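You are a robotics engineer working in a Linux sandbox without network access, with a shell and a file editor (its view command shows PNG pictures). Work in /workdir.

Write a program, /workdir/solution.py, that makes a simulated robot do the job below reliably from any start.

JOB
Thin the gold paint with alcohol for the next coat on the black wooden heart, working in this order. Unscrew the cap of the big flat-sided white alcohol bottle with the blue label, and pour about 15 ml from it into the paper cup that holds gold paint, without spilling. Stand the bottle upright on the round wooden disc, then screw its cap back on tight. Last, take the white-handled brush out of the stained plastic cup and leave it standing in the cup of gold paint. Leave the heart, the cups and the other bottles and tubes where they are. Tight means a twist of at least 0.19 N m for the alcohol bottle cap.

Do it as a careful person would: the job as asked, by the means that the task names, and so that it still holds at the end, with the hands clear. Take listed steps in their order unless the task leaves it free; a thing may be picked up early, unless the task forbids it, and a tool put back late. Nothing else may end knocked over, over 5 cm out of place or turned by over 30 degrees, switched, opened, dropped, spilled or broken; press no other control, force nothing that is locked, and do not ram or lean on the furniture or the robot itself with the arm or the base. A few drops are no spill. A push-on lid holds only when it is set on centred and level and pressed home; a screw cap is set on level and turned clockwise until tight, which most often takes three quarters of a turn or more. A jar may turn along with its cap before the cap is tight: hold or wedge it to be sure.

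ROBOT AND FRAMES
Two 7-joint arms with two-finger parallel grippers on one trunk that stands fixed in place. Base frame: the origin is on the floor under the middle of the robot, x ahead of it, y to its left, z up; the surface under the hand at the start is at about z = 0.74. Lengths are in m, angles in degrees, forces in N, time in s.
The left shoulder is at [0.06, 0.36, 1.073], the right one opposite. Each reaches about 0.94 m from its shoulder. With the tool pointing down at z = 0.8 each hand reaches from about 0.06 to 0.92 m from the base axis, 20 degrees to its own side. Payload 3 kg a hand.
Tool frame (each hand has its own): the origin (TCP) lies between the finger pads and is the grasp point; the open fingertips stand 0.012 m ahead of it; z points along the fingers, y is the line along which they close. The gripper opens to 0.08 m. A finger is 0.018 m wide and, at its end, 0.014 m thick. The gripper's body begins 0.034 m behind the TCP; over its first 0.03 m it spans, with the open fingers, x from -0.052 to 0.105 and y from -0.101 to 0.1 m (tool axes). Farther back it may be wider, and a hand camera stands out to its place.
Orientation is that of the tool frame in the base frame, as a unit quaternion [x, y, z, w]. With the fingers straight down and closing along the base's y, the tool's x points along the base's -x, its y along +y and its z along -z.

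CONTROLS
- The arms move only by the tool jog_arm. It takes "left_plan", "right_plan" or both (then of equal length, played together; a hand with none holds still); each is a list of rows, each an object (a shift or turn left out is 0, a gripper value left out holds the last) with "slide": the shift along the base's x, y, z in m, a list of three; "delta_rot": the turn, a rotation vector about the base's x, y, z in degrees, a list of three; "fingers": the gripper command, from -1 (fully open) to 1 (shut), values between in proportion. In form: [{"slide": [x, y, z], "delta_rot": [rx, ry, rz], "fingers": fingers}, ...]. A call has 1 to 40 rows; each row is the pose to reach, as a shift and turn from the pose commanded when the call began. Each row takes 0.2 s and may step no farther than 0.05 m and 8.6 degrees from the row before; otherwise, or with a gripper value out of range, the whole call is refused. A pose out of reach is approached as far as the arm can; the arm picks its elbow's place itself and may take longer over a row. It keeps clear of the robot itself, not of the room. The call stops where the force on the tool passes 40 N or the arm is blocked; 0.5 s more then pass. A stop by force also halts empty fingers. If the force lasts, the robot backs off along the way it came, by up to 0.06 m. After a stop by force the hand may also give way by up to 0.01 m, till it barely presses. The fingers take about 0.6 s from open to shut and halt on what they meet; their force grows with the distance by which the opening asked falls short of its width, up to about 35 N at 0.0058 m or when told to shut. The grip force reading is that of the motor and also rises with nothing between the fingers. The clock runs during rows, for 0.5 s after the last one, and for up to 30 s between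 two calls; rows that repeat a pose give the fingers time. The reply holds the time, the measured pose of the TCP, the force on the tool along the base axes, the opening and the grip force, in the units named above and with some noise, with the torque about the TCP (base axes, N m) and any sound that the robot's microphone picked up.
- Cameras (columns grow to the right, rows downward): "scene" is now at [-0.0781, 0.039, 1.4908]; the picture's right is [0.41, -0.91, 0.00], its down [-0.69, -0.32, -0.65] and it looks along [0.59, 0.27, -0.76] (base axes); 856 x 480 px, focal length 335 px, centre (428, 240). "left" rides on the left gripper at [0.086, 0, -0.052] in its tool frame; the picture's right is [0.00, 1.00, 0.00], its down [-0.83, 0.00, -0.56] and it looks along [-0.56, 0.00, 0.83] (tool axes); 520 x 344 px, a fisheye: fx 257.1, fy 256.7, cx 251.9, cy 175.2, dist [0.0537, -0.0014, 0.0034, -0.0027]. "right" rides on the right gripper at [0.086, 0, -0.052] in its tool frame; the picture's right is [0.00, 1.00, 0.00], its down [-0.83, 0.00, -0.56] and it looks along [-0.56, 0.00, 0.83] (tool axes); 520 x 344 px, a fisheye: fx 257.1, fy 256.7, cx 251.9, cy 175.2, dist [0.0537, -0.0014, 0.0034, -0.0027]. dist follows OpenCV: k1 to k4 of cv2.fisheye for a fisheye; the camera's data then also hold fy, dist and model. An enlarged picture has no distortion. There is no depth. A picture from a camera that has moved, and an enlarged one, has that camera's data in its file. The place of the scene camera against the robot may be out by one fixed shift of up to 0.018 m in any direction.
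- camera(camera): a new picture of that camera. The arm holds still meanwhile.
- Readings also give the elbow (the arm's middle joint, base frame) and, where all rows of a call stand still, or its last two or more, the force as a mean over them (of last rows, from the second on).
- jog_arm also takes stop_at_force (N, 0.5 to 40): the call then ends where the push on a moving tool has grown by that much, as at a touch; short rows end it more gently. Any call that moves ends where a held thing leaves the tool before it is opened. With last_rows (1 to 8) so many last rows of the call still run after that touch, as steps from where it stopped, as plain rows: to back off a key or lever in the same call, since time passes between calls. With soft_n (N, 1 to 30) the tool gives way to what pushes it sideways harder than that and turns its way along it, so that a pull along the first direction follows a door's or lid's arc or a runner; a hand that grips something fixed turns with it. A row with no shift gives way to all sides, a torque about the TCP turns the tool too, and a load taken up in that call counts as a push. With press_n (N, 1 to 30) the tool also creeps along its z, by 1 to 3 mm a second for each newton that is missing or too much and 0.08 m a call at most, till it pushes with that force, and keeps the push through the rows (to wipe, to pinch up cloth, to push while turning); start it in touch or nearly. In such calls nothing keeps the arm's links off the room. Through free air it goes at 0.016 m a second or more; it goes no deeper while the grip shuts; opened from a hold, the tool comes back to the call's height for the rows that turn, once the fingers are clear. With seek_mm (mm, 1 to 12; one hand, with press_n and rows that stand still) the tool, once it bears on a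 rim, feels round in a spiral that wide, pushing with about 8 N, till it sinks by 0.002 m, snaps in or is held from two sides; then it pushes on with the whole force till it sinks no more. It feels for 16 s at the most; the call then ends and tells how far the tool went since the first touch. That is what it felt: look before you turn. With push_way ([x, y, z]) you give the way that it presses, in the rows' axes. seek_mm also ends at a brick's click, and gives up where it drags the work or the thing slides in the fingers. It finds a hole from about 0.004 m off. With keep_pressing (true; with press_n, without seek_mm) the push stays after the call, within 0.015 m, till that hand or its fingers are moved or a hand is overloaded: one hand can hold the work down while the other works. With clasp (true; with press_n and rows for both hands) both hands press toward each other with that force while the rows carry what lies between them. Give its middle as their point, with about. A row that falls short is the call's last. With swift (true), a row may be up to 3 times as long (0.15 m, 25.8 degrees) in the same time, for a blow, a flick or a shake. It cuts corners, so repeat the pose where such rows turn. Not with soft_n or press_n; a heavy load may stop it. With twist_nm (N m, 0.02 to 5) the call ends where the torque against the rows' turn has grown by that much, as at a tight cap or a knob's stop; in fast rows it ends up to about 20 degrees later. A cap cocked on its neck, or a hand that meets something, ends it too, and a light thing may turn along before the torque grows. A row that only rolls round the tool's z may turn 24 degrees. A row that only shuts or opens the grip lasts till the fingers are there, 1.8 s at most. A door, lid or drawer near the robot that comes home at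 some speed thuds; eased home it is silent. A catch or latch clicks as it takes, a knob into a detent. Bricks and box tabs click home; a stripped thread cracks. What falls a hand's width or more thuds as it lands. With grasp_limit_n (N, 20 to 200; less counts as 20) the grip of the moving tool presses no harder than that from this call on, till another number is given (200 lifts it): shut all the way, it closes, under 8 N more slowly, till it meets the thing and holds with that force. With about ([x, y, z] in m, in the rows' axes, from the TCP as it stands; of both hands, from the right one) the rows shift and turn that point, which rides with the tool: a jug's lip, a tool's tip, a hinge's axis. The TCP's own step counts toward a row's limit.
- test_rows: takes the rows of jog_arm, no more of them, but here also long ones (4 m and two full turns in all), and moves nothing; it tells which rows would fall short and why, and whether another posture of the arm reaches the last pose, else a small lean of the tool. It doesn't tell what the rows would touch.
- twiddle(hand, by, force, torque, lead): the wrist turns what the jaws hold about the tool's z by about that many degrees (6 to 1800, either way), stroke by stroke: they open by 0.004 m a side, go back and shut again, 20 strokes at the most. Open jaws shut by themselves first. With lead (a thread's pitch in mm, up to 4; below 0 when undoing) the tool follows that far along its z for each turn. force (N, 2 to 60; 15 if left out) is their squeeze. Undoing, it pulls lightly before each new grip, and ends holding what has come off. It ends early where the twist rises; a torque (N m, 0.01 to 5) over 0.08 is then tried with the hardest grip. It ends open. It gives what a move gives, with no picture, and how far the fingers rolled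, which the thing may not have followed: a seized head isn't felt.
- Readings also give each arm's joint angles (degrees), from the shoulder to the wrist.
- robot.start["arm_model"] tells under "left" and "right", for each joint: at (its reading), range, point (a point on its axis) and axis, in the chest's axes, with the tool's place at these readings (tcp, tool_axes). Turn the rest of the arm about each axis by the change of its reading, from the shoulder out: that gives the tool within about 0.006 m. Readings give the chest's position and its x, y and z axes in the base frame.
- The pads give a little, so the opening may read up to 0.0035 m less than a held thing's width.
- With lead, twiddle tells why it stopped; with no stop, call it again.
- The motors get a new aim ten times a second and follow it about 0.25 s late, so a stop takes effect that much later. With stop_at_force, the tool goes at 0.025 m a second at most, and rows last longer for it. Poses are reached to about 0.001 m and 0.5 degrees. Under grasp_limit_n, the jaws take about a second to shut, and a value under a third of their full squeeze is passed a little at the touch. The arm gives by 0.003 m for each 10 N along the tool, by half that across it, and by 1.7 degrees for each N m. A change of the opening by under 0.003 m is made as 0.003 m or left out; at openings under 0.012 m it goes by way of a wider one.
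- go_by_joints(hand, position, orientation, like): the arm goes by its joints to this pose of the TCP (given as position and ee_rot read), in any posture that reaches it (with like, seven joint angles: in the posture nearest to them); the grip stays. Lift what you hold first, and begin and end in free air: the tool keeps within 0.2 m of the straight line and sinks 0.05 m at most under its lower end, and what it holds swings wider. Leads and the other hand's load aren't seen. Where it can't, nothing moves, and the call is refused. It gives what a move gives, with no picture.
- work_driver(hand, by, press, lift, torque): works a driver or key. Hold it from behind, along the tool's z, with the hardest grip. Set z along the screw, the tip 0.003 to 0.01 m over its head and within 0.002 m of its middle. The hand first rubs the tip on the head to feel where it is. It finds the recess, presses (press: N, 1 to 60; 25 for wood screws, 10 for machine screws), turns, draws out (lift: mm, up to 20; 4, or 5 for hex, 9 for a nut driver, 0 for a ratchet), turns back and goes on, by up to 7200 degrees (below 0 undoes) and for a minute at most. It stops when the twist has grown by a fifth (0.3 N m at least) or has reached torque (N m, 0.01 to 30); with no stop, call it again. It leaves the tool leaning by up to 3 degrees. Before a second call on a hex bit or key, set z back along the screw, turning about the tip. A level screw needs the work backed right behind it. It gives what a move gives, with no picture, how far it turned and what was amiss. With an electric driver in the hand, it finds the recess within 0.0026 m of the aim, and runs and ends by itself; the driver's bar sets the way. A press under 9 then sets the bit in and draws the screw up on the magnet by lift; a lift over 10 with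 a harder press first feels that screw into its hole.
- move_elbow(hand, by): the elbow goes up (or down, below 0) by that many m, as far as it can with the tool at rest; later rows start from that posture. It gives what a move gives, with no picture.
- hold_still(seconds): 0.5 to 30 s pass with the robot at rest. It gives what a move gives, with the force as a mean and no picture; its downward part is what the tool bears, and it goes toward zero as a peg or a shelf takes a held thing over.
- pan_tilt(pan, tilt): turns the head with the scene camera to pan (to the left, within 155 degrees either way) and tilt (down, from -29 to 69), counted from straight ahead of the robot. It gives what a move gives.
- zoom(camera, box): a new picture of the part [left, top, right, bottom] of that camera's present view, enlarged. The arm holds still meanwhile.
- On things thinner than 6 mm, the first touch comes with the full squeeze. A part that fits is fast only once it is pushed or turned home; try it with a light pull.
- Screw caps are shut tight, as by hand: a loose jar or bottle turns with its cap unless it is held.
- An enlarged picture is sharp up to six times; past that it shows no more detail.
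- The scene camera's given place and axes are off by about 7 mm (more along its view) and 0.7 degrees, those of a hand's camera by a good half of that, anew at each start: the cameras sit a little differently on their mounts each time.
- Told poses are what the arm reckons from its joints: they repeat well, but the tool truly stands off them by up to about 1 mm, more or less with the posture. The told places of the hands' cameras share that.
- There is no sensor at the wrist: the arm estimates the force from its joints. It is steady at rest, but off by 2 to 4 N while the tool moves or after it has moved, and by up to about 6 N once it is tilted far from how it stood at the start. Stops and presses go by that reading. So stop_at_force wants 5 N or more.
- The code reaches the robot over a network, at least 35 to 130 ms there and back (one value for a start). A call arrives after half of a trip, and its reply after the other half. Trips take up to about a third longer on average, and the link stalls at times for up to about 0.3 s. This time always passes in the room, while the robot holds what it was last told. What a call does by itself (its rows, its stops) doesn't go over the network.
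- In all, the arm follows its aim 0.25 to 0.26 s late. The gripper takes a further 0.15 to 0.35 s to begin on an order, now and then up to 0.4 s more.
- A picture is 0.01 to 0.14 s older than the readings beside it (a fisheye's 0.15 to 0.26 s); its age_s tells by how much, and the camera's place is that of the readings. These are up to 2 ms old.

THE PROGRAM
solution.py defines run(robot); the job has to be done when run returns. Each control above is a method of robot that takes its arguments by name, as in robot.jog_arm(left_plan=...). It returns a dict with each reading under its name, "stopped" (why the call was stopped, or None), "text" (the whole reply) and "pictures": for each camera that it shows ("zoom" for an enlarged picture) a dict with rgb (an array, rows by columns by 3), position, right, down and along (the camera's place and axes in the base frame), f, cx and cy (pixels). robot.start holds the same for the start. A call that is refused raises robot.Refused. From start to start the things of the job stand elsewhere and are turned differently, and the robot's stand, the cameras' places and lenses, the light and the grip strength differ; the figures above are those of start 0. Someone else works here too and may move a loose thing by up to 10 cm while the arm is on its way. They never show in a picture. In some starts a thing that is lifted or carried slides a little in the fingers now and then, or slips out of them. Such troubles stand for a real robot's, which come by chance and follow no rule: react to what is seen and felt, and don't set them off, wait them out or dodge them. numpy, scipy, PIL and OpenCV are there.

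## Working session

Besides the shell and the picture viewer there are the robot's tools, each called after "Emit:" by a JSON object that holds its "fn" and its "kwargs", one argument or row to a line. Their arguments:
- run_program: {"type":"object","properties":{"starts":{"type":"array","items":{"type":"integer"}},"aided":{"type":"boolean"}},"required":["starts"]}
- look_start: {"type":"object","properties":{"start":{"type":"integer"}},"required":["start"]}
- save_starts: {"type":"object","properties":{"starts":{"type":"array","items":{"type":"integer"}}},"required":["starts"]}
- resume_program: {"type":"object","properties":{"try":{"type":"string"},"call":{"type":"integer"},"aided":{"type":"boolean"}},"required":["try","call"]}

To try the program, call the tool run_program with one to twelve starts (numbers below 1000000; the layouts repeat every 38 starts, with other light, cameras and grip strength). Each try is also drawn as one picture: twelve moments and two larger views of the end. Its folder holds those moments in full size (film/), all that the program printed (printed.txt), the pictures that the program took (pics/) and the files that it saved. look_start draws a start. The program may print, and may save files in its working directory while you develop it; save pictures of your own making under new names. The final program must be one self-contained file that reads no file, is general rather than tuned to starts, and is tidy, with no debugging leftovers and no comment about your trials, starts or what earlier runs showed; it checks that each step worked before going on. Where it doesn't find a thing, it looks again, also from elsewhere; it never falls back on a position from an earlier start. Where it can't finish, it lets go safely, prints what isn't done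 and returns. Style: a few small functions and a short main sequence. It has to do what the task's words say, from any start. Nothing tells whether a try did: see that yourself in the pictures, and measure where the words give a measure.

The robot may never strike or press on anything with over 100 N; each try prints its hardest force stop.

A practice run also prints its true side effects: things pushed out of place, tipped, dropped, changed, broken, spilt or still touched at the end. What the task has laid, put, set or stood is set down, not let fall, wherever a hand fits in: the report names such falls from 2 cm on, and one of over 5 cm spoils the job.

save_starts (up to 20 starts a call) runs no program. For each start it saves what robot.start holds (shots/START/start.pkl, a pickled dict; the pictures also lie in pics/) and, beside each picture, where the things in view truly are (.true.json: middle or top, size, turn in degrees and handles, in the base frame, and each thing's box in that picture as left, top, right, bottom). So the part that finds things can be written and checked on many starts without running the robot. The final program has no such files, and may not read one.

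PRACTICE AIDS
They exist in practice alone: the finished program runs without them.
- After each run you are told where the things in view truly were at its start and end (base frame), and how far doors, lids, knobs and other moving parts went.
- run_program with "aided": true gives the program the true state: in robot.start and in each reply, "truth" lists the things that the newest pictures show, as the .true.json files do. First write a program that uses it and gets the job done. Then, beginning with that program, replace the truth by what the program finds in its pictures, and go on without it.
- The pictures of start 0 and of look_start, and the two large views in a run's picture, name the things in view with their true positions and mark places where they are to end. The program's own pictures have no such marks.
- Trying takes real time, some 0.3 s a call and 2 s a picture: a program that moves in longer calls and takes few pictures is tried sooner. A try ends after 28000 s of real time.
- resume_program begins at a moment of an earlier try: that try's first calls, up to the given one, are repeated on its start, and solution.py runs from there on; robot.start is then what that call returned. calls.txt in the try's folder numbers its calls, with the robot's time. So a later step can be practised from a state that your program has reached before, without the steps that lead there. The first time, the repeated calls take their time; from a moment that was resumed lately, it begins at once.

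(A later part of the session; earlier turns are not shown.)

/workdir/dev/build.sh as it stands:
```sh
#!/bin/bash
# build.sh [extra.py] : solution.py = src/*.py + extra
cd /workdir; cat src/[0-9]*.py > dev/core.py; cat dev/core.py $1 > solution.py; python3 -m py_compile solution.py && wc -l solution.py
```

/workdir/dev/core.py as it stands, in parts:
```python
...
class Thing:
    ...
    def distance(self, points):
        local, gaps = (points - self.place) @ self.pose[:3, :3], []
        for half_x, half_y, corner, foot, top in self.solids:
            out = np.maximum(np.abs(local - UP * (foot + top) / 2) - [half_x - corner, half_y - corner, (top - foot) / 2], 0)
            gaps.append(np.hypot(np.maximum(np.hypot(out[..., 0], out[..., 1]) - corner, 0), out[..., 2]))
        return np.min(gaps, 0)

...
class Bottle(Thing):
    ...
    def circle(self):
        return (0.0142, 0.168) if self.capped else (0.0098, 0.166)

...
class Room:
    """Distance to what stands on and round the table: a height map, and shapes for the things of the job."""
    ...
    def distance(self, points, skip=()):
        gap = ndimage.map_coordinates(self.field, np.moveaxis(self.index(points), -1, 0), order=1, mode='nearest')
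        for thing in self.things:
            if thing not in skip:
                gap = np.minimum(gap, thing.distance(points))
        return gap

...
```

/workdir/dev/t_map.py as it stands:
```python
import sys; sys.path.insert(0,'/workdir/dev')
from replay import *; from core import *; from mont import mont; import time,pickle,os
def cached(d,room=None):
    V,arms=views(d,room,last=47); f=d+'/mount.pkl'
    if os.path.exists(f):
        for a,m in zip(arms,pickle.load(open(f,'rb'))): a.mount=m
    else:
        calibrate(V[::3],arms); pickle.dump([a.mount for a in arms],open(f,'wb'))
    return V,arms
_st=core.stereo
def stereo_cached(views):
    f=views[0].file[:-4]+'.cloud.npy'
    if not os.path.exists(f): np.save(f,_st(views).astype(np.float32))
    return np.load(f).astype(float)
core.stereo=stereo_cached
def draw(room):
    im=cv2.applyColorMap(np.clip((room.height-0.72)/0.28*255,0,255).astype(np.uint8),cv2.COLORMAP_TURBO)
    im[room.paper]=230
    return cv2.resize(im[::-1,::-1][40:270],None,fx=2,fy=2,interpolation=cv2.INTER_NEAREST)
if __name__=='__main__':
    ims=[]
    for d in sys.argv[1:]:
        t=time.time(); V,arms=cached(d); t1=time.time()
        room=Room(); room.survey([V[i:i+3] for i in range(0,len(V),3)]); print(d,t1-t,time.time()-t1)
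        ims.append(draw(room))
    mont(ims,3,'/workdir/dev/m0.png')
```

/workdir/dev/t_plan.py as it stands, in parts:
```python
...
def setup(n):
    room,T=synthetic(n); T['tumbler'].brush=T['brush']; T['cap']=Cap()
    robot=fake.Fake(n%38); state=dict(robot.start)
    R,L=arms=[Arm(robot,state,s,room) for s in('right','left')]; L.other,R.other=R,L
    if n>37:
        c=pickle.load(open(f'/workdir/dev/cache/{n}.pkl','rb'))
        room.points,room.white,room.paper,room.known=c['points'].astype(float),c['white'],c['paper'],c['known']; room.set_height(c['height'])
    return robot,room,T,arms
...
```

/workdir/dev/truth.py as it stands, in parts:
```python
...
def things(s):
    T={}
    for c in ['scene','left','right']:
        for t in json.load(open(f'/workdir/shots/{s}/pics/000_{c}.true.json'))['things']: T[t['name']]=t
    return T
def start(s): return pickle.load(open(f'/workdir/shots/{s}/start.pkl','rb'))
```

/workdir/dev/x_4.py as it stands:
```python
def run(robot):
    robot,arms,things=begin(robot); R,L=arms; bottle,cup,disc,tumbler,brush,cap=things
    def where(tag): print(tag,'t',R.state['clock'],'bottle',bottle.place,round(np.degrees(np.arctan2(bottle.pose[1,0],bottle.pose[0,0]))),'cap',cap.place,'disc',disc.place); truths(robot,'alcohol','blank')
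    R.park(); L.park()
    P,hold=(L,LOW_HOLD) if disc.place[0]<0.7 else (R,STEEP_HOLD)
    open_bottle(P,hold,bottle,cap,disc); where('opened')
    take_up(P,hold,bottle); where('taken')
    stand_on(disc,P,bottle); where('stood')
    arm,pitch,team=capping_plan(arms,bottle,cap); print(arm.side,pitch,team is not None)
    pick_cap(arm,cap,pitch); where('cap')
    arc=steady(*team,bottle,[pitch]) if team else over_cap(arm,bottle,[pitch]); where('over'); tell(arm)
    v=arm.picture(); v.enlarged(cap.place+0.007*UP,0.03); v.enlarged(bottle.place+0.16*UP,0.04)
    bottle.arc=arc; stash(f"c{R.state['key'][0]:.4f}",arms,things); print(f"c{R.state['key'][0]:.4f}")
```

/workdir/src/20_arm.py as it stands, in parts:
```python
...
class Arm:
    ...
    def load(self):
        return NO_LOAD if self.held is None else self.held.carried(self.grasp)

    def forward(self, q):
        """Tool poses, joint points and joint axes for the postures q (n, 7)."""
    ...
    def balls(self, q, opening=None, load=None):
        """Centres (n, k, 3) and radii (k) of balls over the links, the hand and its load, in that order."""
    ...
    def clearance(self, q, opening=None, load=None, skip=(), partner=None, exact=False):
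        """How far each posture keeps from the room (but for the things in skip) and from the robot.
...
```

```bash
cd /workdir; cat dev/t_plan.py dev/t_o.py dev/fake.py dev/harness.py dev/lg.py dev/t_v.py
```

```text
from world import *
import fake,core,time
def setup(n):
    room,T=synthetic(n); T['tumbler'].brush=T['brush']; T['cap']=Cap()
    robot=fake.Fake(n%38); state=dict(robot.start)
    R,L=arms=[Arm(robot,state,s,room) for s in('right','left')]; L.other,R.other=R,L
    if n>37:
        c=pickle.load(open(f'/workdir/dev/cache/{n}.pkl','rb'))
        room.points,room.white,room.paper,room.known=c['points'].astype(float),c['white'],c['paper'],c['known']; room.set_height(c['height'])
    return robot,room,T,arms
core.unmoved=lambda t,a:True
core.grasp=lambda arm,t,w:(arm.grip(w),arm.hold(t),True)[2]
core.Arm.lower=lambda s,d:(s.move(raised(s.pose,-(d-0.01))),True)[1]
core.Arm.picture=lambda s:None
core.Thing.fit=lambda s,*a,**k:1
_grip=core.Arm.grip
core.Arm.grip=lambda s,o,**k:_grip(s,o or 0.029)
_travel=core.Arm.travel
def travel(s,scores,ways):
    try: return _travel(s,scores,ways)
    except Trouble:
        print('   travel failed',s.side,'finite',np.isfinite(scores).sum(),'of',len(scores),'best',scores.max(),'own gap',s.clearance(s.joints).round(3),'goal gap',s.clearance(ways[ranked(scores,3),0]).round(3) if np.isfinite(scores).any() else '',s.joints.round(),ways[scores.argmax(),0].round(),s.pose[:3,3].round(2)); raise
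core.Arm.travel=travel
core.Arm.look=lambda s,t:None
core.slid=lambda a,v:0
def why(arm,paths,**how):
    s,w=arm.postures(paths,need=-0.05,seeds=20,**how); print('  why',np.isfinite(s).sum())
    for i in ranked(s,3):
        g=arm.clearance(w[i],exact=True,**how); k=g.argmin(); c,r=arm.balls(w[i,k],how.get('opening'),how.get('load')); c=c[0]
        d=arm.room.distance(c,[*how.get('skip',()),arm.held])-r; d[:2]=1; j=d.argmin(); o=ball_distance(c,np.vstack([arm.other.column,arm.other.bulk()]))-r
        print('   ',round(s[i],2),'step',k,g.round(3),w[i,k].round(),'room ball',j,c[j].round(3),d[j].round(3),'other',o.min().round(3),'table',(c[:,2]-r-TABLE)[:39].min().round(3))
from t_plan import *
import traceback
for n in map(int,sys.argv[1:]):
    t=time.time(); robot,room,T,arms=setup(n); b=T['bottle']; R,L=arms; cap=T['cap']; disc=T['disc']; out=f'{n}:'
    for a in arms: a.park()
    P,hold=(L,LOW_HOLD) if disc.place[0]<0.7 and n!=22 else (R,STEEP_HOLD)
    try:
        open_bottle(P,hold,b,cap,disc); out+=f' opened at {b.place[:2].round(2)} cap {cap.place[:2].round(2)} n={robot.n}'
        take_up(P,hold,b); out+=f' taken at {b.place[:2].round(2)}'
        stand_on(disc,P,b)
        arm,pitch,team=capping_plan(arms,b,cap); out+=f' capper {arm.side} {pitch} {team is not None}'
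        pick_cap(arm,cap,pitch)
        arc=steady(*team,b,[pitch]) if team else over_cap(arm,b,[pitch]); out+=f' span {difference(arc[2],arc[-2])[1][2]:.0f}'
    except Trouble as e:
        out+=f' TROUBLE {e} {[f.name for f in traceback.extract_tb(e.__traceback__)][1:]}'
    print(out,f'{time.time()-t:.0f}s',flush=True)
import sys; sys.path.insert(0,'/workdir/dev')
import numpy as np, core, truth
from scipy.spatial.transform import Rotation
class Fake:
    """kinematic stand-in for the robot"""
    class Refused(Exception): pass
    def __init__(s,n):
        s.start=truth.start(n); s.st={k:v for k,v in s.start.items() if k!='pictures'}
        s.arms={h:core.Arm(None,s.st,h,None) for h in('left','right')}; s.n=0
    def _set(s,h,q):
        T=s.arms[h].forward(q)[0][0]
        s.st[h+'_joint angles']=q.tolist(); s.st[h+'_position']=T[:3,3].tolist(); s.st[h+'_ee_rot']=Rotation.from_matrix(T[:3,:3]).as_quat().tolist()
    def go_by_joints(s,hand,position,orientation,like):
        s._set(hand,np.array(like)); s.st['clock']+=1.5; s.n+=1; return dict(s.st,stopped=None)
    def jog_arm(s,left_plan=None,right_plan=None,**k):
        for h,pl in(('left',left_plan),('right',right_plan)):
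            if not pl: continue
            a=s.arms[h]; T0=a.pose; q=a.joints[None]
            for r in pl:
                G=core.pose(T0[:3,3]+r.get('slide',[0,0,0]),core.turn(*r.get('delta_rot',[0,0,0]))[:3,:3]@T0[:3,:3])
                q,ok=a.inverse(G[None],q)
                if 'fingers' in r: s.st[h+'_opening']=(1-r['fingers'])*0.04
            s._set(h,q[0]); s.st['clock']+=0.2*len(pl)+0.5
        s.n+=1
        return dict(s.st,stopped=None,text='' if ok[0] else 'out of reach')
    def camera(s,camera): return {'pictures':{}}
def _cam(s,camera):
    p=dict(s.start['pictures'][camera]); T=s.arms[camera].pose@core.CAMERA
    p.update(position=T[:3,3],right=T[:3,0],down=T[:3,1],along=T[:3,2]); return {'pictures':{camera:p}}
Fake.camera=_cam
Fake.hold_still=lambda s,seconds: dict(s.st,stopped=None)
import json,time,numpy as np
class Logged:
    def __init__(s,robot):
        s._r=robot; s.start=robot.start; s.Refused=robot.Refused; s._f=open('log.jsonl','w'); s._t=time.time(); s.truth={}
        s._w('start',{},robot.start)
    def _w(s,name,k,r):
        for t in r.get('truth') or []: s.truth[t['name']]=t
        s._f.write(json.dumps({'name':name,'wall':round(time.time()-s._t,1),'args':k,'r':{a:b for a,b in r.items() if a not in('pictures','text')},'tail':r.get('text','').split('head pan')[-1][-300:]},default=lambda o:np.asarray(o).tolist())+'\n'); s._f.flush()
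    def __getattr__(s,name):
        def f(**k):
            try: r=getattr(s._r,name)(**k)
            except s.Refused as e:
                print('  REFUSED',name,str(e)[:200]); s._w(name,k,{'refused':str(e)}); raise
            s._w(name,k,r)
            if r.get('stopped') and 'as much as was asked' not in r['stopped'] and 'amount asked' not in r['stopped']: print('  stopped:',name,r['stopped'][:150])
            return r
        return f
import sys,json,numpy as np
d=sys.argv[1]; a=int(sys.argv[2]) if len(sys.argv)>2 else 0; b=int(sys.argv[3]) if len(sys.argv)>3 else 9999
L=[json.loads(l) for l in open(f'/workdir/runs/{d}/log.jsonl')]
if a<0: a+=len(L)
for i,e in list(enumerate(L))[a:b]:
    r,k=e['r'],e['args']
    if 'clock' not in r: print(i,e['name'],k.get('camera',''),r.get('refused','')[:100]); continue
    s='left' if 'left_plan' in k or k.get('hand')=='left' else 'right' if 'right_plan' in k or k.get('hand')=='right' else None
    if not s: print(i,e['name'],r['clock']); continue
    o={x:y for x,y in k.items() if x not in('left_plan','right_plan','position','orientation','like','hand')}
    pl=k.get(s+'_plan'); last=f"{len(pl)}r "+' '.join(f'{x[0]}={np.round(y,3)}' for x,y in pl[-1].items()) if pl else ''
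    print(i,e['name'][:6],s[0],r['clock'],r[s+'_position'],'F',r[s+'_wrist_force'],'T',r[s+'_ft_torque'],'o',r[s+'_opening'],last,o or '',(r.get('stopped') or '')[:110])
from world import *
def replay(d):
    d='/workdir/runs/'+d; V,arms=views(d); n=int(d.split('start')[-1]); f=f'/workdir/dev/cache/{n}.pkl'
    if os.path.exists(f):
        c=pickle.load(open(f,'rb'))
        for a in arms: a.mount=c['mounts'][a.side]
    return V,arms
def yaw(T): return round(np.degrees(np.arctan2(T[1,0],T[0,0])),1)
if __name__=='__main__':
  V,arms=replay('017_start51'); ims=[]
  for v in V[3:]:
    b=Bottle(pose([0.4193,-0.4067,0.74])@turn(z=-118)); b.capped=False; p=b.place.copy()
    c=circles([v],*(b.circle[0],b.circle[1]+TABLE),b.place,0.03)
    ok=find(b,[v],b.place,0.012); print(v.file[-14:],ok,((b.place-p)*1000).round(1),yaw(b.pose),c[1][:2],c[2][:1],round(b.fit([v],0.001),2),end=' | ')
    k=Cap(pose([0.24,-0.1445,0.74])); p=k.place.copy(); c=circles([v],k.circle[0],k.circle[1]+TABLE,k.place,0.03)
    ok=find(k,[v],k.place,0.012); print(ok,((k.place-p)*1000).round(1),c[1][:2],c[2][:1])
    ims+=[overlay(v,b,260),overlay(v,k,260,half=25)]
  mont(ims[:12],6,'/tmp/m.png')
```

```bash
cd /workdir; cat dev/x_common.py dev/x_4.py > /tmp/x.py; dev/build.sh /tmp/x.py; ls runs | tail -30; ls dev/cache; cat dev/world.py dev/truth.py
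```

```text
1349 solution.py
003_start5
004_start13
005_start13
006_start13
007_start13
008_start13
009_start13
010_start13
011_start0
011_start23
011_start3
011_start31
012_start38
012_start41
012_start43
012_start46
012_start47
012_start51
012_start55
012_start61
012_start64
012_start69
012_start74
012_start75
013_start13
014_start51
015_start51
016_start51
017_start51
017_start55
38.pkl
38.png
41.pkl
41.png
43.pkl
43.png
46.pkl
46.png
47.pkl
47.png
51.pkl
51.png
55.pkl
55.png
61.pkl
61.png
64.pkl
64.png
69.pkl
69.png
74.pkl
74.png
75.pkl
75.png
b51.stash
from t_fit import *
def stand(n):
    """table frame -> base frame of layout n"""
    b=truth.things(n%38)['art brush']; a=round((b['yaw']-179)/45)*45
    return pose([*b['centre'][:2],0])@turn(z=a)
def all_things(n):
    T=true_things(n); S=stand(n)
    T['brush']=Brush(S@pose([0,-0.040,0.7447])@turn(x=-30)); T['tumbler']=Tumbler(T['brush']); T['tumbler'].pose=S@pose([0,-0.026,TABLE]); return T
def synthetic(n):
    W=np.load('/workdir/dev/world.npz'); room=Room(); T=all_things(n); room.things=list(T.values())
    P=apply(np.linalg.inv(stand(n)),Room.CELLS.reshape(-1,3)); ij=((P[:,:2]-W['o'])/0.003).round().astype(int).clip(0,len(W['h'])-1)
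    h=W['h'][ij[:,0],ij[:,1]].reshape(room.paper.shape); room.paper=W['p'][ij[:,0],ij[:,1]].reshape(room.paper.shape)
    room.set_height(h); return room,T
if __name__=='__main__':
    o=np.array([-1.1,-1.2]); g=np.stack(np.broadcast_arrays(o[0]+np.arange(700)[:,None]*0.003,o[1]+np.arange(700)*0.003,TABLE),-1)
    H=[];PP=[]
    for d in sorted(glob.glob('/workdir/runs/012_*')):
        n=int(d.split('start')[-1]); V,arms=cached(d); room=Room(); room.things=list(all_things(n).values()); st=[V[i:i+3] for i in range(0,len(V),3)]; room.survey(st)
        B=apply(stand(n),g); ij=room.index(B).round().astype(int)[...,:2].clip(0,len(room.paper)-1)
        ok=(sights(st,Room.CELLS+0.18*UP)>1.5)[ij[...,0],ij[...,1]]&(B[...,0]>0.2)
        H.append(np.where(ok,room.height[ij[...,0],ij[...,1]],np.nan)); PP.append(room.paper[ij[...,0],ij[...,1]]); print(d,flush=True)
    h=np.nan_to_num(np.nanpercentile(H,65,axis=0),nan=TABLE); p=np.mean(PP,0)>0.3
    np.savez('world.npz',h=h,p=p&(h<TABLE+0.014),o=o)
import json,pickle,glob,numpy as np
def things(s):
    T={}
    for c in ['scene','left','right']:
        for t in json.load(open(f'/workdir/shots/{s}/pics/000_{c}.true.json'))['things']: T[t['name']]=t
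    return T
def start(s): return pickle.load(open(f'/workdir/shots/{s}/start.pkl','rb'))
```

Emit:
{"fn": "run_program", "kwargs": {
  "starts": [51,43],
  "aided": true
}}

```text
start 51: the program crashed; ended at 118 s after 51 calls; force stops 0; side effects: none; picture: runs/018_start51/film.png
truly, at the start (base frame, m): alcohol bottle middle [0.93, 0.114, 0.823], turned 92.0 degrees; gold paint cup middle [0.499, 0.133, 0.768], turned 99.0 degrees; round blank middle [0.35, -0.15, 0.743], turned -14.0 degrees; art brush middle [0.822, 0.133, 0.814], turned 179.0 degrees; gold paint flip lid middle [0.532, -0.154, 0.836], turned to -0.0 degrees (shut 0.0, open 150.0); pearl paint flip lid middle [0.557, -0.098, 0.836], turned to -0.0 degrees (shut 0.0, open 150.0); gold paint cap middle [0.532, -0.154, 0.824], turned -1.0 degrees; pearl paint cap middle [0.557, -0.098, 0.824], turned -5.0 degrees; gold paint bottle middle [0.532, -0.154, 0.784], turned -1.0 degrees; pearl paint bottle middle [0.557, -0.098, 0.784], turned -5.0 degrees; red paint tube middle [0.623, 0.16, 0.83], turned 173.0 degrees; texture paste tube middle [0.68, 0.189, 0.837], turned 169.0 degrees; red stir stick middle [0.577, 0.046, 0.791], turned -20.0 degrees; portion cup middle [0.694, -0.17, 0.766], turned 161.0 degrees; tube cap middle [0.623, 0.16, 0.751], turned 173.0 degrees; red paint cup middle [0.585, 0.061, 0.768], turned -6.0 degrees
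truly, at the end (base frame, m): alcohol bottle middle [0.403, -0.382, 0.823], turned 61.0 degrees; gold paint cup middle [0.499, 0.133, 0.768], turned 99.0 degrees; round blank middle [0.35, -0.15, 0.743], turned -14.0 degrees; art brush middle [0.822, 0.133, 0.814], turned 179.0 degrees; alcohol bottle cap middle [0.403, -0.382, 0.902], turned 61.0 degrees; gold paint flip lid middle [0.532, -0.154, 0.836], turned to -0.0 degrees (shut 0.0, open 150.0); gold paint cap middle [0.532, -0.154, 0.824], turned -1.0 degrees; gold paint bottle middle [0.532, -0.154, 0.784], turned -1.0 degrees; pearl paint flip lid middle [0.557, -0.098, 0.836], turned to -0.0 degrees (shut 0.0, open 150.0); pearl paint cap middle [0.557, -0.098, 0.824], turned -5.0 degrees; pearl paint bottle middle [0.557, -0.098, 0.784], turned -5.0 degrees; portion cup middle [0.691, -0.299, 0.766], turned 157.0 degrees; portion cup middle [0.694, -0.17, 0.766], turned 161.0 degrees; painted heart middle [0.747, -0.257, 0.795], turned -90.0 degrees; craft brush middle [0.449, -0.627, 0.744], turned -180.0 degrees; portion cup middle [0.814, -0.322, 0.766], turned 143.0 degrees
truly, parts that move: gold paint flip lid turns from 0 (shut) to 150 (open) degrees: -0 at the start, -0 to -0 on the way, -0 at the end; pearl paint flip lid turns from 0 (shut) to 150 (open) degrees: -0 at the start, -0 to -0 on the way, -0 at the end; box lid turns from 0 (shut) to 170 (open) degrees: -0 at the start, -0 to -0 on the way, -0 at the end
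Traceback (most recent call last):
  File "solution.py", line 1342, in run
    open_bottle(P,hold,bottle,cap,disc); where('opened')
    ~~~~~~~~~~~^^^^^^^^^^^^^^^^^^^^^^^^
  File "solution.py", line 1224, in open_bottle
    unscrew(holder.other, bottle, cap, steady(*team, bottle))
                                       ~~~~~~^^^^^^^^^^^^^^^
  File "solution.py", line 1158, in steady
    arc = over_cap(holder.other, bottle, pitches, partner=holder.bulk(way[:2]))
  File "solution.py", line 1148, in over_cap
    raise Trouble('the bottle has been moved')
<run_path>.Trouble: the bottle has been moved

start 43: the program crashed; ended at 54 s after 14 calls; force stops 0; side effects: paste tube is still touched; picture: runs/018_start43/film.png
truly, at the start (base frame, m): alcohol bottle middle [0.936, 0.164, 0.823], turned -101.0 degrees; gold paint cup middle [0.719, -0.009, 0.768], turned 84.0 degrees; round blank middle [0.261, -0.014, 0.743], turned -50.0 degrees; art brush middle [0.822, 0.133, 0.814], turned 179.0 degrees; gold paint flip lid middle [0.532, -0.154, 0.836], turned to -0.0 degrees (shut 0.0, open 150.0); pearl paint flip lid middle [0.557, -0.098, 0.836], turned to -0.0 degrees (shut 0.0, open 150.0); gold paint cap middle [0.532, -0.154, 0.824], turned -1.0 degrees; pearl paint cap middle [0.557, -0.098, 0.824], turned -5.0 degrees; red paint tube middle [0.623, 0.16, 0.83], turned 173.0 degrees; texture paste tube middle [0.68, 0.189, 0.837], turned 169.0 degrees; gold paint bottle middle [0.532, -0.154, 0.784], turned -1.0 degrees; pearl paint bottle middle [0.557, -0.098, 0.784], turned -5.0 degrees; tube cap middle [0.623, 0.16, 0.751], turned 173.0 degrees; red stir stick middle [0.577, 0.046, 0.791], turned -20.0 degrees; tube cap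 middle [0.68, 0.189, 0.754], turned 169.0 degrees; portion cup middle [0.694, -0.17, 0.766], turned 161.0 degrees
truly, at the end (base frame, m): alcohol bottle middle [0.936, 0.164, 0.823], turned -101.0 degrees; gold paint cup middle [0.719, -0.009, 0.768], turned 84.0 degrees; round blank middle [0.261, -0.014, 0.743], turned -50.0 degrees; art brush middle [0.822, 0.133, 0.814], turned 179.0 degrees; alcohol bottle cap middle [0.936, 0.164, 0.902], turned -101.0 degrees; stained cup middle [0.822, 0.108, 0.771], turned -21.0 degrees; silver stir stick middle [0.732, 0.104, 0.791], turned 87.0 degrees; texture paste tube middle [0.682, 0.191, 0.838], turned 169.0 degrees; silver paint cup middle [0.714, 0.105, 0.768], turned -14.0 degrees; tube cap middle [0.68, 0.19, 0.755], turned 169.0 degrees; red paint tube middle [0.623, 0.16, 0.83], turned 173.0 degrees; tube cap middle [0.623, 0.16, 0.751], turned 173.0 degrees; box lid middle [1.152, 0.179, 0.636], turned to -0.0 degrees (shut 0.0, open 170.0); portion cup middle [0.805, -0.162, 0.766], turned 152.0 degrees; red paint cup middle [0.585, 0.061, 0.768], turned -6.0 degrees; red stir stick middle [0.577, 0.046, 0.791], turned -20.0 degrees
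truly, parts that move: gold paint flip lid turns from 0 (shut) to 150 (open) degrees: -0 at the start, -0 to -0 on the way, -0 at the end; pearl paint flip lid turns from 0 (shut) to 150 (open) degrees: -0 at the start, -0 to -0 on the way, -0 at the end; box lid turns from 0 (shut) to 170 (open) degrees: -0 at the start, -0 to -0 on the way, -0 at the end
  stopped: jog_arm stopped in row 6 (left hand): the arm was blocked (forearm on something outside); the commanded pose is now the measured one
Traceback (most recent call last):
  File "solution.py", line 1342, in run
    open_bottle(P,hold,bottle,cap,disc); where('opened')
    ~~~~~~~~~~~^^^^^^^^^^^^^^^^^^^^^^^^
  File "solution.py", line 1232, in open_bottle
    fetch(arms, bottle, places[chosen], merits[chosen])
    ~~~~~^^^^^^^^^^^^^^^^^^^^^^^^^^^^^^^^^^^^^^^^^^^^^^
  File "solution.py", line 1129, in fetch
    grasp(arm, bottle, CAP_WIDTH)
    ~~~~~^^^^^^^^^^^^^^^^^^^^^^^^
  File "solution.py", line 1024, in grasp
    raise Trouble(f'the fingers miss the {thing.name}')
<run_path>.Trouble: the fingers miss the alcohol bottle
```

```bash
cd /workdir; python3 dev/lg.py 018_start43; python3 dev/lg.py 018_start51 18; ls runs/018_start51/pics
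```

```text
0 start 0.0
1 go_by_ r 4.4 [0.514, -0.3525, 1.2173] F [0.5, -0.1, -2.2] T [0.12, -0.04, 0.08] o 0.08   
2 go_by_ r 5.7 [0.4592, -0.4594, 1.2546] F [-1.1, 2.3, -0.2] T [-0.18, -0.13, 0.17] o 0.08   
3 go_by_ r 6.7 [0.4198, -0.5004, 1.2498] F [0.6, -0.1, -1.5] T [0.14, 0.12, 0.14] o 0.08   
4 go_by_ l 8.9 [0.3598, 0.5598, 1.2004] F [-0.2, 0.4, -0.1] T [0.03, 0.07, -0.06] o 0.08   
5 jog_ar l 40.0 [0.3601, 0.5596, 1.2003] F [-0.2, 0.6, 0.0] T [0.02, 0.07, -0.08] o 0.05 1r f=-0.25  
6 go_by_ l 42.3 [0.5043, 0.5915, 1.1498] F [0.4, -0.5, -1.4] T [0.1, -0.13, 0.13] o 0.05   
7 go_by_ l 44.0 [0.7054, 0.5447, 1.089] F [0.3, 1.8, -0.9] T [-0.23, -0.24, -0.05] o 0.05   
8 go_by_ l 46.4 [0.8876, 0.3597, 1.0186] F [0.7, 2.3, -0.2] T [-0.05, -0.2, -0.14] o 0.05   
9 go_by_ l 48.5 [0.9324, 0.1664, 0.9689] F [-1.0, 2.9, 0.8] T [-0.28, -0.21, -0.35] o 0.05   
10 hold_still 49.6
11 camera left 
12 zoom left 
13 jog_ar l 52.1 [0.9384, 0.1639, 0.9341] F [-0.8, 3.3, 0.0] T [-0.09, -0.33, -0.37] o 0.05 6r s=[ 0.002 -0.    -0.06 ] d=[-0.048  0.104 -1.917]  stopped in row 6 (left hand): the arm was blocked (forearm on something outside); the commanded pose is now th
14 jog_ar l 53.5 [0.9388, 0.1641, 0.9339] F [-0.4, 4.1, 0.1] T [-0.23, -0.13, -0.44] o 0.0 1r f=1.0  
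18 go_by_ l 63.6 [0.406, -0.382, 0.9677] F [-1.2, 1.5, 0.9] T [-0.04, 0.18, 0.04] o 0.028   
19 jog_ar l 65.7 [0.4039, -0.3822, 0.9392] F [-1.3, 1.0, 1.7] T [0.19, 0.24, -0.04] o 0.028 4r s=[-0.001 -0.    -0.029] d=[ 0.215 -0.083 -0.281]  
20 jog_ar l 70.3 [0.4038, -0.3827, 0.9083] F [-0.1, -0.3, 4.3] T [0.15, 0.43, 0.18] o 0.028 21r s=[ 0.    0.   -0.04] d=[0. 0. 0.] {'stop_at_force': 6} stopped in row 20 (left hand): the force on the tool changed by as much as was asked; the commanded pose now l
21 jog_ar l 71.7 [0.4038, -0.3825, 0.9083] F [-1.6, 2.1, 4.7] T [0.09, 0.4, 0.04] o 0.028 5r s=[ 0.     0.001 -0.009] d=[ 0.1   -0.027  0.048] {'stop_at_force': 6} stopped in row 4 (left hand): the force on the tool changed by as much as was asked; the commanded pose now li
22 jog_ar l 72.8 [0.4037, -0.3824, 0.9082] F [-1.8, 1.6, 3.5] T [0.1, 0.42, 0.06] o 0.05 1r f=-0.25  
23 jog_ar l 74.6 [0.3768, -0.3666, 0.9634] F [0.2, -0.6, 1.8] T [0.15, 0.3, 0.03] o 0.05 6r s=[-0.027  0.016  0.055] d=[0. 0. 0.]  
24 go_by_ l 77.1 [0.592, 0.0253, 1.1061] F [-1.4, 1.4, 4.4] T [-0.01, 0.37, -0.2] o 0.05   
25 go_by_ l 78.3 [0.5772, 0.2152, 1.1556] F [-0.1, 2.2, 3.1] T [-0.38, 0.29, -0.18] o 0.05   
26 go_by_ l 80.2 [0.5336, 0.3413, 1.1888] F [-0.7, -0.1, 0.3] T [0.34, 0.04, -0.05] o 0.05   
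27 go_by_ l 81.5 [0.4588, 0.4599, 1.2299] F [-0.8, -0.9, 1.4] T [0.15, 0.1, 0.13] o 0.05   
28 go_by_ l 82.7 [0.4199, 0.5003, 1.2503] F [0.3, 0.5, 0.2] T [-0.09, 0.12, -0.11] o 0.05   
29 jog_ar l 85.7 [0.4201, 0.5001, 1.2503] F [0.6, 0.2, 0.0] T [0.01, 0.23, -0.08] o 0.08 1r f=-1.0  
30 go_by_ l 87.7 [0.4695, 0.4038, 1.2585] F [1.2, 1.0, 0.3] T [-0.08, 0.24, -0.05] o 0.08   
31 go_by_ l 89.2 [0.5293, 0.2445, 1.2645] F [0.5, 1.1, 0.4] T [-0.09, 0.12, 0.12] o 0.08   
32 go_by_ l 91.4 [0.5286, -0.0899, 1.2032] F [-0.5, 0.6, -1.0] T [0.06, 0.16, 0.18] o 0.08   
33 go_by_ l 92.8 [0.4782, -0.2332, 1.1064] F [-0.4, 2.0, 0.0] T [-0.29, 0.27, 0.03] o 0.08   
34 go_by_ l 94.9 [0.4525, -0.3079, 0.936] F [-0.7, 3.6, 0.8] T [-0.29, 0.28, 0.21] o 0.08   
35 go_by_ l 96.0 [0.4501, -0.3112, 0.8595] F [0.2, 2.5, 0.7] T [-0.21, 0.14, 0.16] o 0.08   
36 go_by_ r 102.3 [0.4185, -0.4052, 0.9892] F [0.5, -0.5, -0.3] T [0.05, 0.06, -0.12] o 0.08   
37 go_by_ r 103.2 [0.4143, -0.4087, 0.9747] F [0.1, -0.7, -0.1] T [0.12, 0.15, 0.14] o 0.08   
38 hold_still 104.2
39 camera right 
40 zoom right 
41 go_by_ r 107.4 [0.4305, -0.4173, 1.129] F [-0.8, -0.2, -0.6] T [0.05, 0.0, 0.01] o 0.08   
42 hold_still 108.5
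43 camera right 
44 go_by_ r 109.9 [0.3572, -0.5157, 1.0824] F [0.7, 0.4, 0.8] T [0.05, 0.34, 0.1] o 0.08   
45 hold_still 111.0
46 camera right 
47 go_by_ r 112.4 [0.29, -0.5064, 1.182] F [-0.5, -0.8, 0.6] T [0.19, 0.1, -0.07] o 0.08   
48 hold_still 113.5
49 camera right 
50 go_by_ r 116.9 [0.3475, -0.5562, 1.1974] F [0.9, 0.1, -1.4] T [-0.21, 0.15, -0.06] o 0.08   
51 go_by_ r 117.7 [0.3597, -0.5601, 1.2002] F [-0.3, 0.6, -0.8] T [-0.03, 0.04, -0.12] o 0.08   
000_left.json
000_left.png
000_right.json
000_right.png
000_scene.json
000_scene.png
014_left.json
014_left.png
015_zoom.json
015_zoom.png
050_right.json
050_right.png
051_zoom.json
051_zoom.png
055_right.json
055_right.png
058_right.json
058_right.png
061_right.json
061_right.png
```

View /workdir/runs/018_start43/film.png

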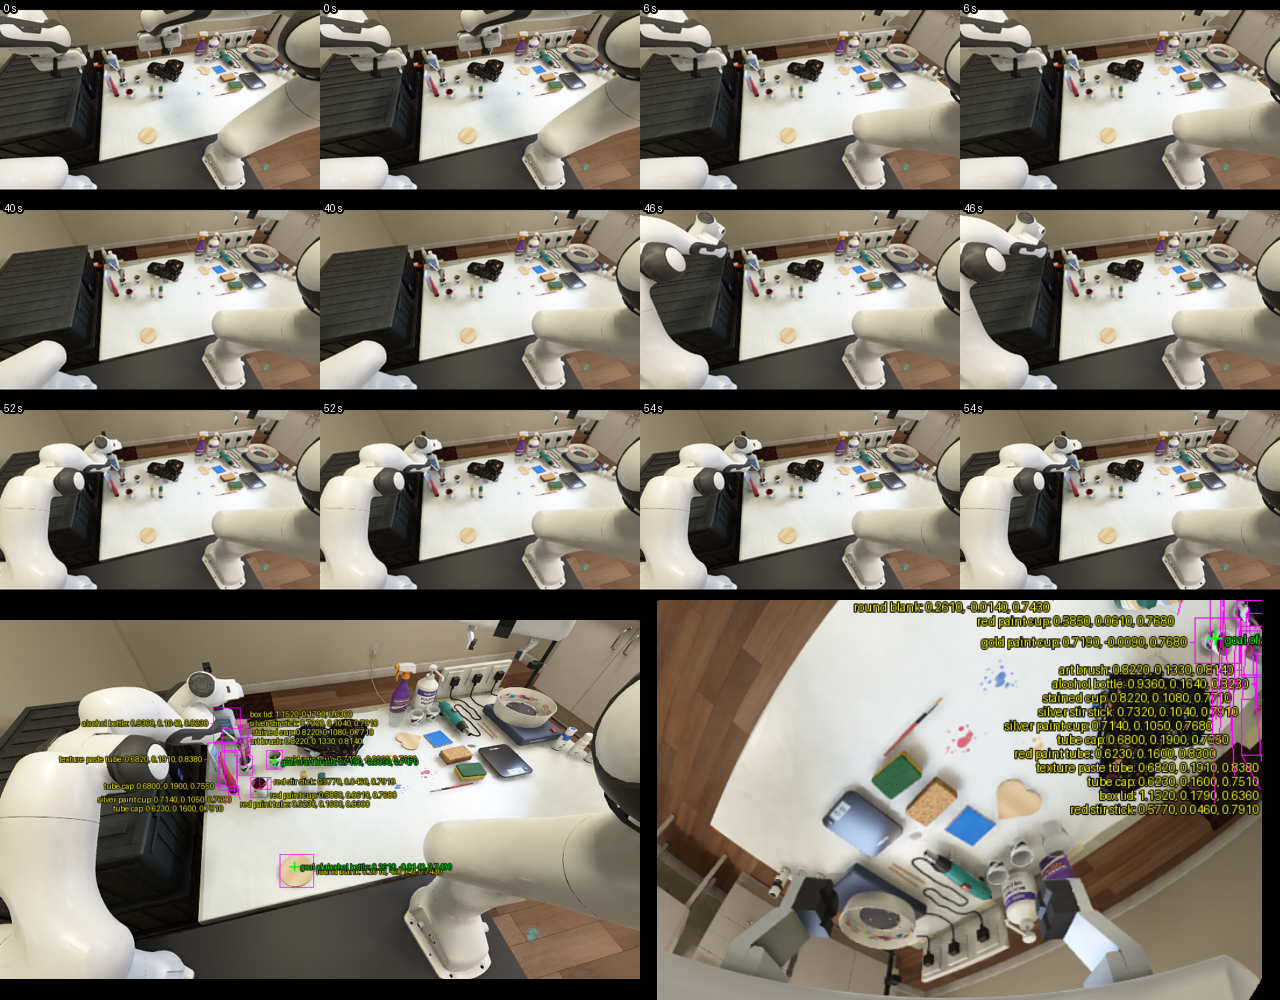

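```bash
cd /workdir/dev; cat > /tmp/a.py <<'E'
from t_plan import *
import json
robot,room,T,arms=setup(43); R,L=arms
e=[json.loads(l) for l in open('/workdir/runs/018_start43/log.jsonl')]
for k in (9,13):
    q=np.array(e[k]['r']['left_joint angles']); print(q)
    c,r=L.balls(q); c=c[0]
    for i in range(2,13): print(i,c[i].round(3),r[i],(room.distance(c[i:i+1])-r[i]).round(3))
    print(L.clearance(q,skip=[T['bottle']],exact=True))
print(truth.things(5)['texture paste tube'],truth.things(5)['red paint tube'])
for n in (38,41,43,46,47,51,55,61,64,69,74,75):
    c=pickle.load(open(f'/workdir/dev/cache/{n}.pkl','rb')); out=[]
    for nm in ('texture paste tube','red paint tube'):
        t=truth.things(n%38).get(nm)
        if t is None: continue
        m=np.linalg.norm(Room.CELLS[...,:2]-t['centre'][:2],axis=2)<0.035
        out.append(c['height'][m].max().round(3))
    print(n,out)
E
PYTHONPATH=. python3 /tmp/a.py; cat t_fit.py | head -60
```

```text
from t_map import *
def true_things(n):
    T=truth.things(n%38); out={}
    for k,c,name in(('disc',Disc,'round blank'),('cup',Cup,'gold paint cup'),('bottle',Bottle,'alcohol bottle')):
        t=T[name]; out[k]=c(pose([*t['centre'][:2],TABLE])@turn(z=t['yaw']*(k=='bottle')))
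    return out
def overlay(v,th,size=200,half=None,found=True):
    pts,nor,edge,w,scale=th.edges(v,0.002); pix=v.project(apply(th.pose,pts))
    if len(pix)<3: return np.zeros((size,size,3),np.uint8)
    c=(pix.max(0)+pix.min(0))/2; half=half or np.ptp(pix,axis=0).max()*0.65; k=size/2/half
    M=np.array([[k,0,size/2-k*c[0]],[0,k,size/2-k*c[1]]]); im=cv2.warpAffine(show(v),M,(size,size),flags=cv2.INTER_CUBIC)
    for p in pix: cv2.circle(im,tuple(((p*k+M[:,2])*16).astype(int)),14,(0,200,0),-1,cv2.LINE_AA,4)
    return im
if __name__=='__main__':
  for d in sys.argv[1:]:
    V,arms=cached(d); n=int(d.split('start')[-1]); print(d)
    for a in arms:
        print(' ',a.side,'mount',a.mount[:3,3]*1000,end=' ')
        for k,th in true_things(n).items():
            p0=th.place.copy(); U=[v for v in V if v.arm is a and np.linalg.norm(v.eye[:2]-p0[:2])<0.4]
            s=th.fit(U,0.008,free=list(th.free)+[2]) if U else 0
            print(k,len(U),round(s,2),np.round((th.place-p0)*1000,1),end=' ')
        print()Traceback (most recent call last):
  File "/tmp/a.py", line 1, in <module>
    from t_plan import *
  File "/workdir/dev/t_plan.py", line 1, in <module>
    from world import *
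  File "/workdir/dev/world.py", line 1, in <module>
    from t_fit import *
  File "/workdir/dev/t_fit.py", line 1, in <module>
    from t_map import *
  File "/workdir/dev/t_map.py", line 2, in <module>
    from replay import *; from core import *; from mont import mont; import time,pickle,os
    ^^^^^^^^^^^^^^^^^^^^
  File "/workdir/dev/replay.py", line 2, in <module>
    import json,glob,cv2,numpy as np, core, truth
ModuleNotFoundError: No module named 'cv2'
```

```bash
cd /workdir/dev; echo $PYTHONPATH; cat > /tmp/py <<'E'
#!/bin/bash
cd /workdir/dev; PYTHONPATH=$PYTHONPATH:/workdir/dev exec python3 "$@"
E
chmod +x /tmp/py; /tmp/py /tmp/a.py
```

```text
[   9.4   58.2    3.2   59.9  -53.9   17.4 -119.8]
2 [0.325 0.316 1.239] 0.07 [0.142]
3 [0.378 0.358 1.167] 0.072 [0.115]
4 [0.357 0.25  1.172] 0.072 [0.133]
5 [0.418 0.298 1.236] 0.065 [0.104]
6 [0.478 0.284 1.203] 0.062 [0.101]
7 [0.532 0.275 1.178] 0.06 [0.106]
8 [0.604 0.285 1.177] 0.052 [0.135]
9 [0.669 0.288 1.167] 0.046 [0.179]
10 [0.725 0.282 1.146] 0.05 [0.196]
11 [0.774 0.267 1.113] 0.062 [0.159]
12 [0.742 0.232 1.069] 0.058 [0.104]
[0.1002]
[   9.9   63.9    1.2   55.4  -55.1   13.3 -118.1]
2 [0.34  0.311 1.212] 0.07 [0.133]
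3 [0.385 0.357 1.137] 0.072 [0.102]
4 [0.365 0.249 1.139] 0.072 [0.122]
5 [0.427 0.295 1.203] 0.065 [0.102]
6 [0.487 0.283 1.169] 0.062 [0.1]
7 [0.541 0.276 1.143] 0.06 [0.103]
8 [0.612 0.286 1.142] 0.052 [0.134]
9 [0.677 0.289 1.131] 0.046 [0.173]
10 [0.733 0.284 1.109] 0.05 [0.165]
11 [0.781 0.271 1.075] 0.062 [0.128]
12 [0.749 0.238 1.029] 0.058 [0.07]
[0.0643]
{'name': 'texture paste tube', 'centre': [0.68, 0.189, 0.837], 'size': [0.055, 0.039, 0.157], 'yaw': 169.0, 'tilt': 180, 'foot_top_z': [0.759, 0.916], 'box': [471, 115, 545, 183]} {'name': 'red paint tube', 'centre': [0.623, 0.16, 0.83], 'size': [0.045, 0.037, 0.157], 'yaw': 173.0, 'tilt': 180, 'foot_top_z': [0.752, 0.909], 'box': [468, 83, 548, 147]}
38 [np.float64(0.921), np.float64(0.914)]
41 [np.float64(0.928), np.float64(0.92)]
43 [np.float64(0.922), np.float64(0.914)]
46 [np.float64(0.924), np.float64(0.912)]
47 [np.float64(0.939), np.float64(0.919)]
51 [np.float64(0.927), np.float64(0.922)]
55 [np.float64(0.93), np.float64(0.923)]
61 [np.float64(0.917), np.float64(0.918)]
64 [np.float64(0.928)]
69 [np.float64(0.971), np.float64(0.934)]
74 [np.float64(0.923)]
75 [np.float64(0.922), np.float64(0.92)]
```

```bash
cd /workdir/dev; cat > /tmp/a.py <<'E'
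from t_plan import *
import json
robot,room,T,arms=setup(43); R,L=arms
e=[json.loads(l) for l in open('/workdir/runs/018_start43/log.jsonl')]
r=e[13]['r']; q=np.array(r['left_joint angles']); print(r)
Tt,P,A=L.forward(q); print(Tt[0].round(3)); print(P[0].round(3)); print(A[0].round(3))
c,rr=L.balls(q); d=np.linalg.norm(c[0]-[0.68,0.189,0.916],axis=1)-rr
for i in np.argsort(d)[:6]: print(i,c[0,i].round(3),rr[i],d[i].round(3))
print(robot.start['arm_model']['left'])
E
/tmp/py /tmp/a.py; ls /workdir/runs/018_start43/film /workdir/runs/018_start43
```

```text
{'stopped': 'stopped in row 6 (left hand): the arm was blocked (forearm on something outside); the commanded pose is now the measured one', 'clock': 52.1, 'left_position': [0.9384, 0.1639, 0.9341], 'left_ee_rot': [0.892, 0.024, 0.451, -0.006], 'left_wrist_force': [-0.8, 3.3, 0.0], 'left_ft_torque': [-0.09, -0.33, -0.37], 'left_opening': 0.05, 'left_grip_force': 0.2, 'left_joint angles': [9.9, 63.9, 1.2, 55.4, -55.1, 13.3, -118.1], 'left_elbow': [0.375, 0.303, 1.138], 'right_position': [0.4197, -0.5001, 1.25], 'right_ee_rot': [0.382, 0.924, -0.001, 0.0], 'right_wrist_force': [-0.1, 1.1, -0.1], 'right_ft_torque': [0.07, -0.03, 0.05], 'right_opening': 0.08, 'right_grip_force': 0.0, 'right_joint angles': [-20.1, -30.3, -0.8, 122.2, -0.5, 88.1, 24.1], 'right_elbow': [-0.023, -0.3309, 1.3871], "left joints allow a turn about the tool's z of": [90.0, -300.0], 'the left forearm leant on something, up to 45 N': '', 'chest position': [-0.0002, 0.0001, 1.073], 'chest axes': [[1.0, 0.0, 0.0002], [0.0, 1.0, 0.0001], [-0.0002, -0.0001, 1.0]], 'head pan, tilt': [-12.6, 51.5], 'hardest press of base, trunk or arm so far': '44 N', 'stops so far': 1, 'stopped in row 6 (left hand)': 'the arm was blocked (forearm on something outside); the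 commanded pose is now the measured one', 'truth': [{'name': 'alcohol bottle', 'centre': [0.936, 0.164, 0.823], 'size': [0.076, 0.051, 0.166], 'yaw': -101.0, 'tilt': 0, 'foot_top_z': [0.74, 0.906]}, {'name': 'gold paint cup', 'centre': [0.719, -0.009, 0.768], 'size': [0.054, 0.054, 0.056], 'yaw': 84.0, 'tilt': 0, 'foot_top_z': [0.74, 0.796]}, {'name': 'round blank', 'centre': [0.261, -0.014, 0.743], 'size': [0.1, 0.1, 0.006], 'yaw': -50.0, 'tilt': 0, 'foot_top_z': [0.74, 0.746]}, {'name': 'art brush', 'centre': [0.822, 0.133, 0.814], 'size': [0.008, 0.008, 0.16], 'yaw': 179.0, 'tilt': 30, 'foot_top_z': [0.743, 0.885]}, {'name': 'alcohol bottle cap', 'centre': [0.936, 0.164, 0.902], 'size': [0.029, 0.029, 0.015], 'yaw': -101.0, 'tilt': 0, 'foot_top_z': [0.894, 0.909]}, {'name': 'stained cup', 'centre': [0.822, 0.108, 0.771], 'size': [0.052, 0.052, 0.061], 'yaw': -21.0, 'tilt': 0, 'foot_top_z': [0.74, 0.801]}, {'name': 'silver stir stick', 'centre': [0.732, 0.104, 0.791], 'size': [0.01, 0.002, 0.114], 'yaw': 87.0, 'tilt': 36, 'foot_top_z': [0.744, 0.838]}, {'name': 'texture paste tube', 'centre': [0.682, 0.191, 0.838], 'size': [0.055, 0.039, 0.157], 'yaw': 169.0, 'tilt': 178, 'foot_top_z': [0.758, 0.917]}, {'name': 'silver paint cup', 'centre': [0.714, 0.105, 0.768], 'size': [0.054, 0.054, 0.056], 'yaw': -14.0, 'tilt': 0, 'foot_top_z': [0.74, 0.796]}, {'name': 'tube cap', 'centre': [0.68, 0.19, 0.755], 'size': [0.037, 0.037, 0.029], 'yaw': 169.0, 'tilt': 178, 'foot_top_z': [0.739, 0.77]}, {'name': 'red paint tube', 'centre': [0.623, 0.16, 0.83], 'size': [0.045, 0.037, 0.157], 'yaw': 173.0, 'tilt': 180, 'foot_top_z': [0.752, 0.909]}, {'name': 'tube cap', 'centre': [0.623, 0.16, 0.751], 'size': [0.035, 0.035, 0.022], 'yaw': 173.0, 'tilt': 180, 'foot_top_z': [0.74, 0.762]}, {'name':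 'box lid', 'centre': [1.152, 0.179, 0.636], 'handles': [[1.152, 0.103, 0.636]], 'moves': 'turns', 'axis': [-1.0, 0.0, 0.0], 'pivot': [1.152, 0.255, 0.635], 'now': -0.0, 'shut_open': [0.0, 170.0]}, {'name': 'portion cup', 'centre': [0.805, -0.162, 0.766], 'size': [0.072, 0.072, 0.052], 'yaw': 152.0, 'tilt': 180, 'foot_top_z': [0.74, 0.792]}, {'name': 'red paint cup', 'centre': [0.585, 0.061, 0.768], 'size': [0.056, 0.052, 0.056], 'yaw': -6.0, 'tilt': 0, 'foot_top_z': [0.74, 0.796]}, {'name': 'red stir stick', 'centre': [0.577, 0.046, 0.791], 'size': [0.01, 0.002, 0.114], 'yaw': -20.0, 'tilt': 36, 'foot_top_z': [0.744, 0.838]}]}
[[ 0.593  0.048  0.803  0.938]
 [ 0.037 -0.999  0.033  0.164]
 [ 0.804  0.01  -0.595  0.933]
 [ 0.     0.     0.     1.   ]]
[[0.06  0.36  1.073]
 [0.06  0.36  1.073]
 [0.34  0.311 1.212]
 [0.375 0.303 1.138]
 [0.744 0.233 1.022]
 [0.744 0.233 1.022]
 [0.858 0.161 0.992]]
[[ 0.     0.    -1.   ]
 [ 0.172  0.985  0.   ]
 [-0.885  0.154 -0.44 ]
 [ 0.181  0.983 -0.019]
 [-0.856  0.167  0.489]
 [ 0.501  0.503  0.704]
 [-0.803 -0.033  0.595]]
12 [0.749 0.238 1.029] 0.058 0.083
29 [0.766 0.157 1.061] 0.048 0.123
28 [0.798 0.158 1.037] 0.048 0.124
30 [0.733 0.156 1.085] 0.048 0.132
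27 [0.83  0.16  1.013] 0.048 0.133
11 [0.781 0.271 1.075] 0.062 0.143
{'at': [0.84, -17.59, 0.86, 128.98, 0.27, 68.62, 1.54], 'range': [[-164.0, 164.0], [-99.0, 99.0], [-164.0, 164.0], [6.0, 174.0], [-164.0, 164.0], [-33.0, 179.0], [-209.0, 119.0]], 'point': [[0.06, 0.36, 0.0], [0.06, 0.36, 0.0], [-0.0355, 0.3614, 0.3012], [0.0431, 0.359, 0.3262], [0.4306, 0.3481, 0.2629], [0.4306, 0.3481, 0.2629], [0.5185, 0.3457, 0.1559]], 'axis': [[0.0, 0.0, -1.0], [0.0147, 0.9999, 0.0], [0.3021, -0.0044, -0.9533], [0.029, 0.9996, 0.0045], [-0.9307, 0.0253, 0.3648], [0.0273, 0.9996, 0.0002], [0.0003, -0.0002, 1.0]], 'slides': [False, False, False, False, False, False, False], 'tcp': [0.5185, 0.3457, 0.0559], 'tool_axes': [[-1.0, 0.0005, 0.0003], [0.0005, 1.0, 0.0002], [-0.0003, 0.0002, -1.0]]}
/workdir/runs/018_start43:
calls.txt
film
film.png
log.jsonl
pics
printed.txt
solution.py

/workdir/runs/018_start43/film:
00_0s.png
01_0s.png
02_6s.png
03_6s.png
04_40s.png
05_40s.png
06_46s.png
07_46s.png
08_52s.png
09_52s.png
10_54s.png
11_54s.png
```

```bash
cd /workdir/dev; cat > /tmp/a.py <<'E'
from t_plan import *
import json
robot,room,T,arms=setup(43); R,L=arms
print(robot.start['arm_model']['right'])
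e=[json.loads(l) for l in open('/workdir/runs/018_start43/log.jsonl')]
r=e[13]['r']; q=np.array(r['left_joint angles'])
j=json.load(open('/workdir/runs/018_start43/pics/000_scene.json')); print(j)
im=cv2.imread('/workdir/runs/018_start43/film/10_54s.png'); print(im.shape); k=im.shape[1]/856; im=cv2.resize(im,None,fx=3/k,fy=3/k,interpolation=cv2.INTER_CUBIC)
c,rr=L.balls(q)
for i in range(2,13):
    d=c[0,i]-j['position']; z=d@j['along']; u=(d@j['right']/z*j['f']+j['cx'])*3; v=(d@j['down']/z*j['f']+j['cy'])*3
    cv2.circle(im,(int(u),int(v)),int(rr[i]/z*j['f']*3),(0,255,0),1)
cv2.imwrite('/tmp/m.png',im[100:900,200:1300])
E
/tmp/py /tmp/a.py
```

```text
{'at': [6.66, 5.02, 4.91, 110.45, -0.48, 64.58, 11.82], 'range': [[-164.0, 164.0], [-99.0, 99.0], [-164.0, 164.0], [6.0, 174.0], [-164.0, 164.0], [-33.0, 179.0], [-209.0, 119.0]], 'point': [[0.06, -0.36, 0.0], [0.06, -0.36, 0.0], [0.0875, -0.3568, 0.3148], [0.168, -0.3403, 0.3076], [0.5423, -0.2631, 0.217], [0.5423, -0.2631, 0.217], [0.6284, -0.2452, 0.11]], 'axis': [[0.0, 0.0, 1.0], [-0.116, 0.9933, 0.0], [0.087, 0.0102, 0.9962], [-0.2002, 0.9797, 0.0075], [0.884, 0.184, -0.4298], [-0.2037, 0.979, 0.0], [-0.0005, -0.0001, -1.0]], 'slides': [False, False, False, False, False, False, False], 'tcp': [0.6283, -0.2452, 0.01], 'tool_axes': [[-1.0, 0.0011, 0.0005], [0.0011, 1.0, -0.0001], [-0.0005, -0.0001, -1.0]]}
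{'position': [-0.0743, -0.0201, 1.4876], 'right': [-0.2183, -0.9759, 0.0], 'down': [-0.7637, 0.1708, -0.6226], 'along': [0.6076, -0.1359, -0.7825], 'f': 355.3, 'cx': 428.0, 'cy': 240.0, 'age_s': 0.04}
(400, 640, 3)
```

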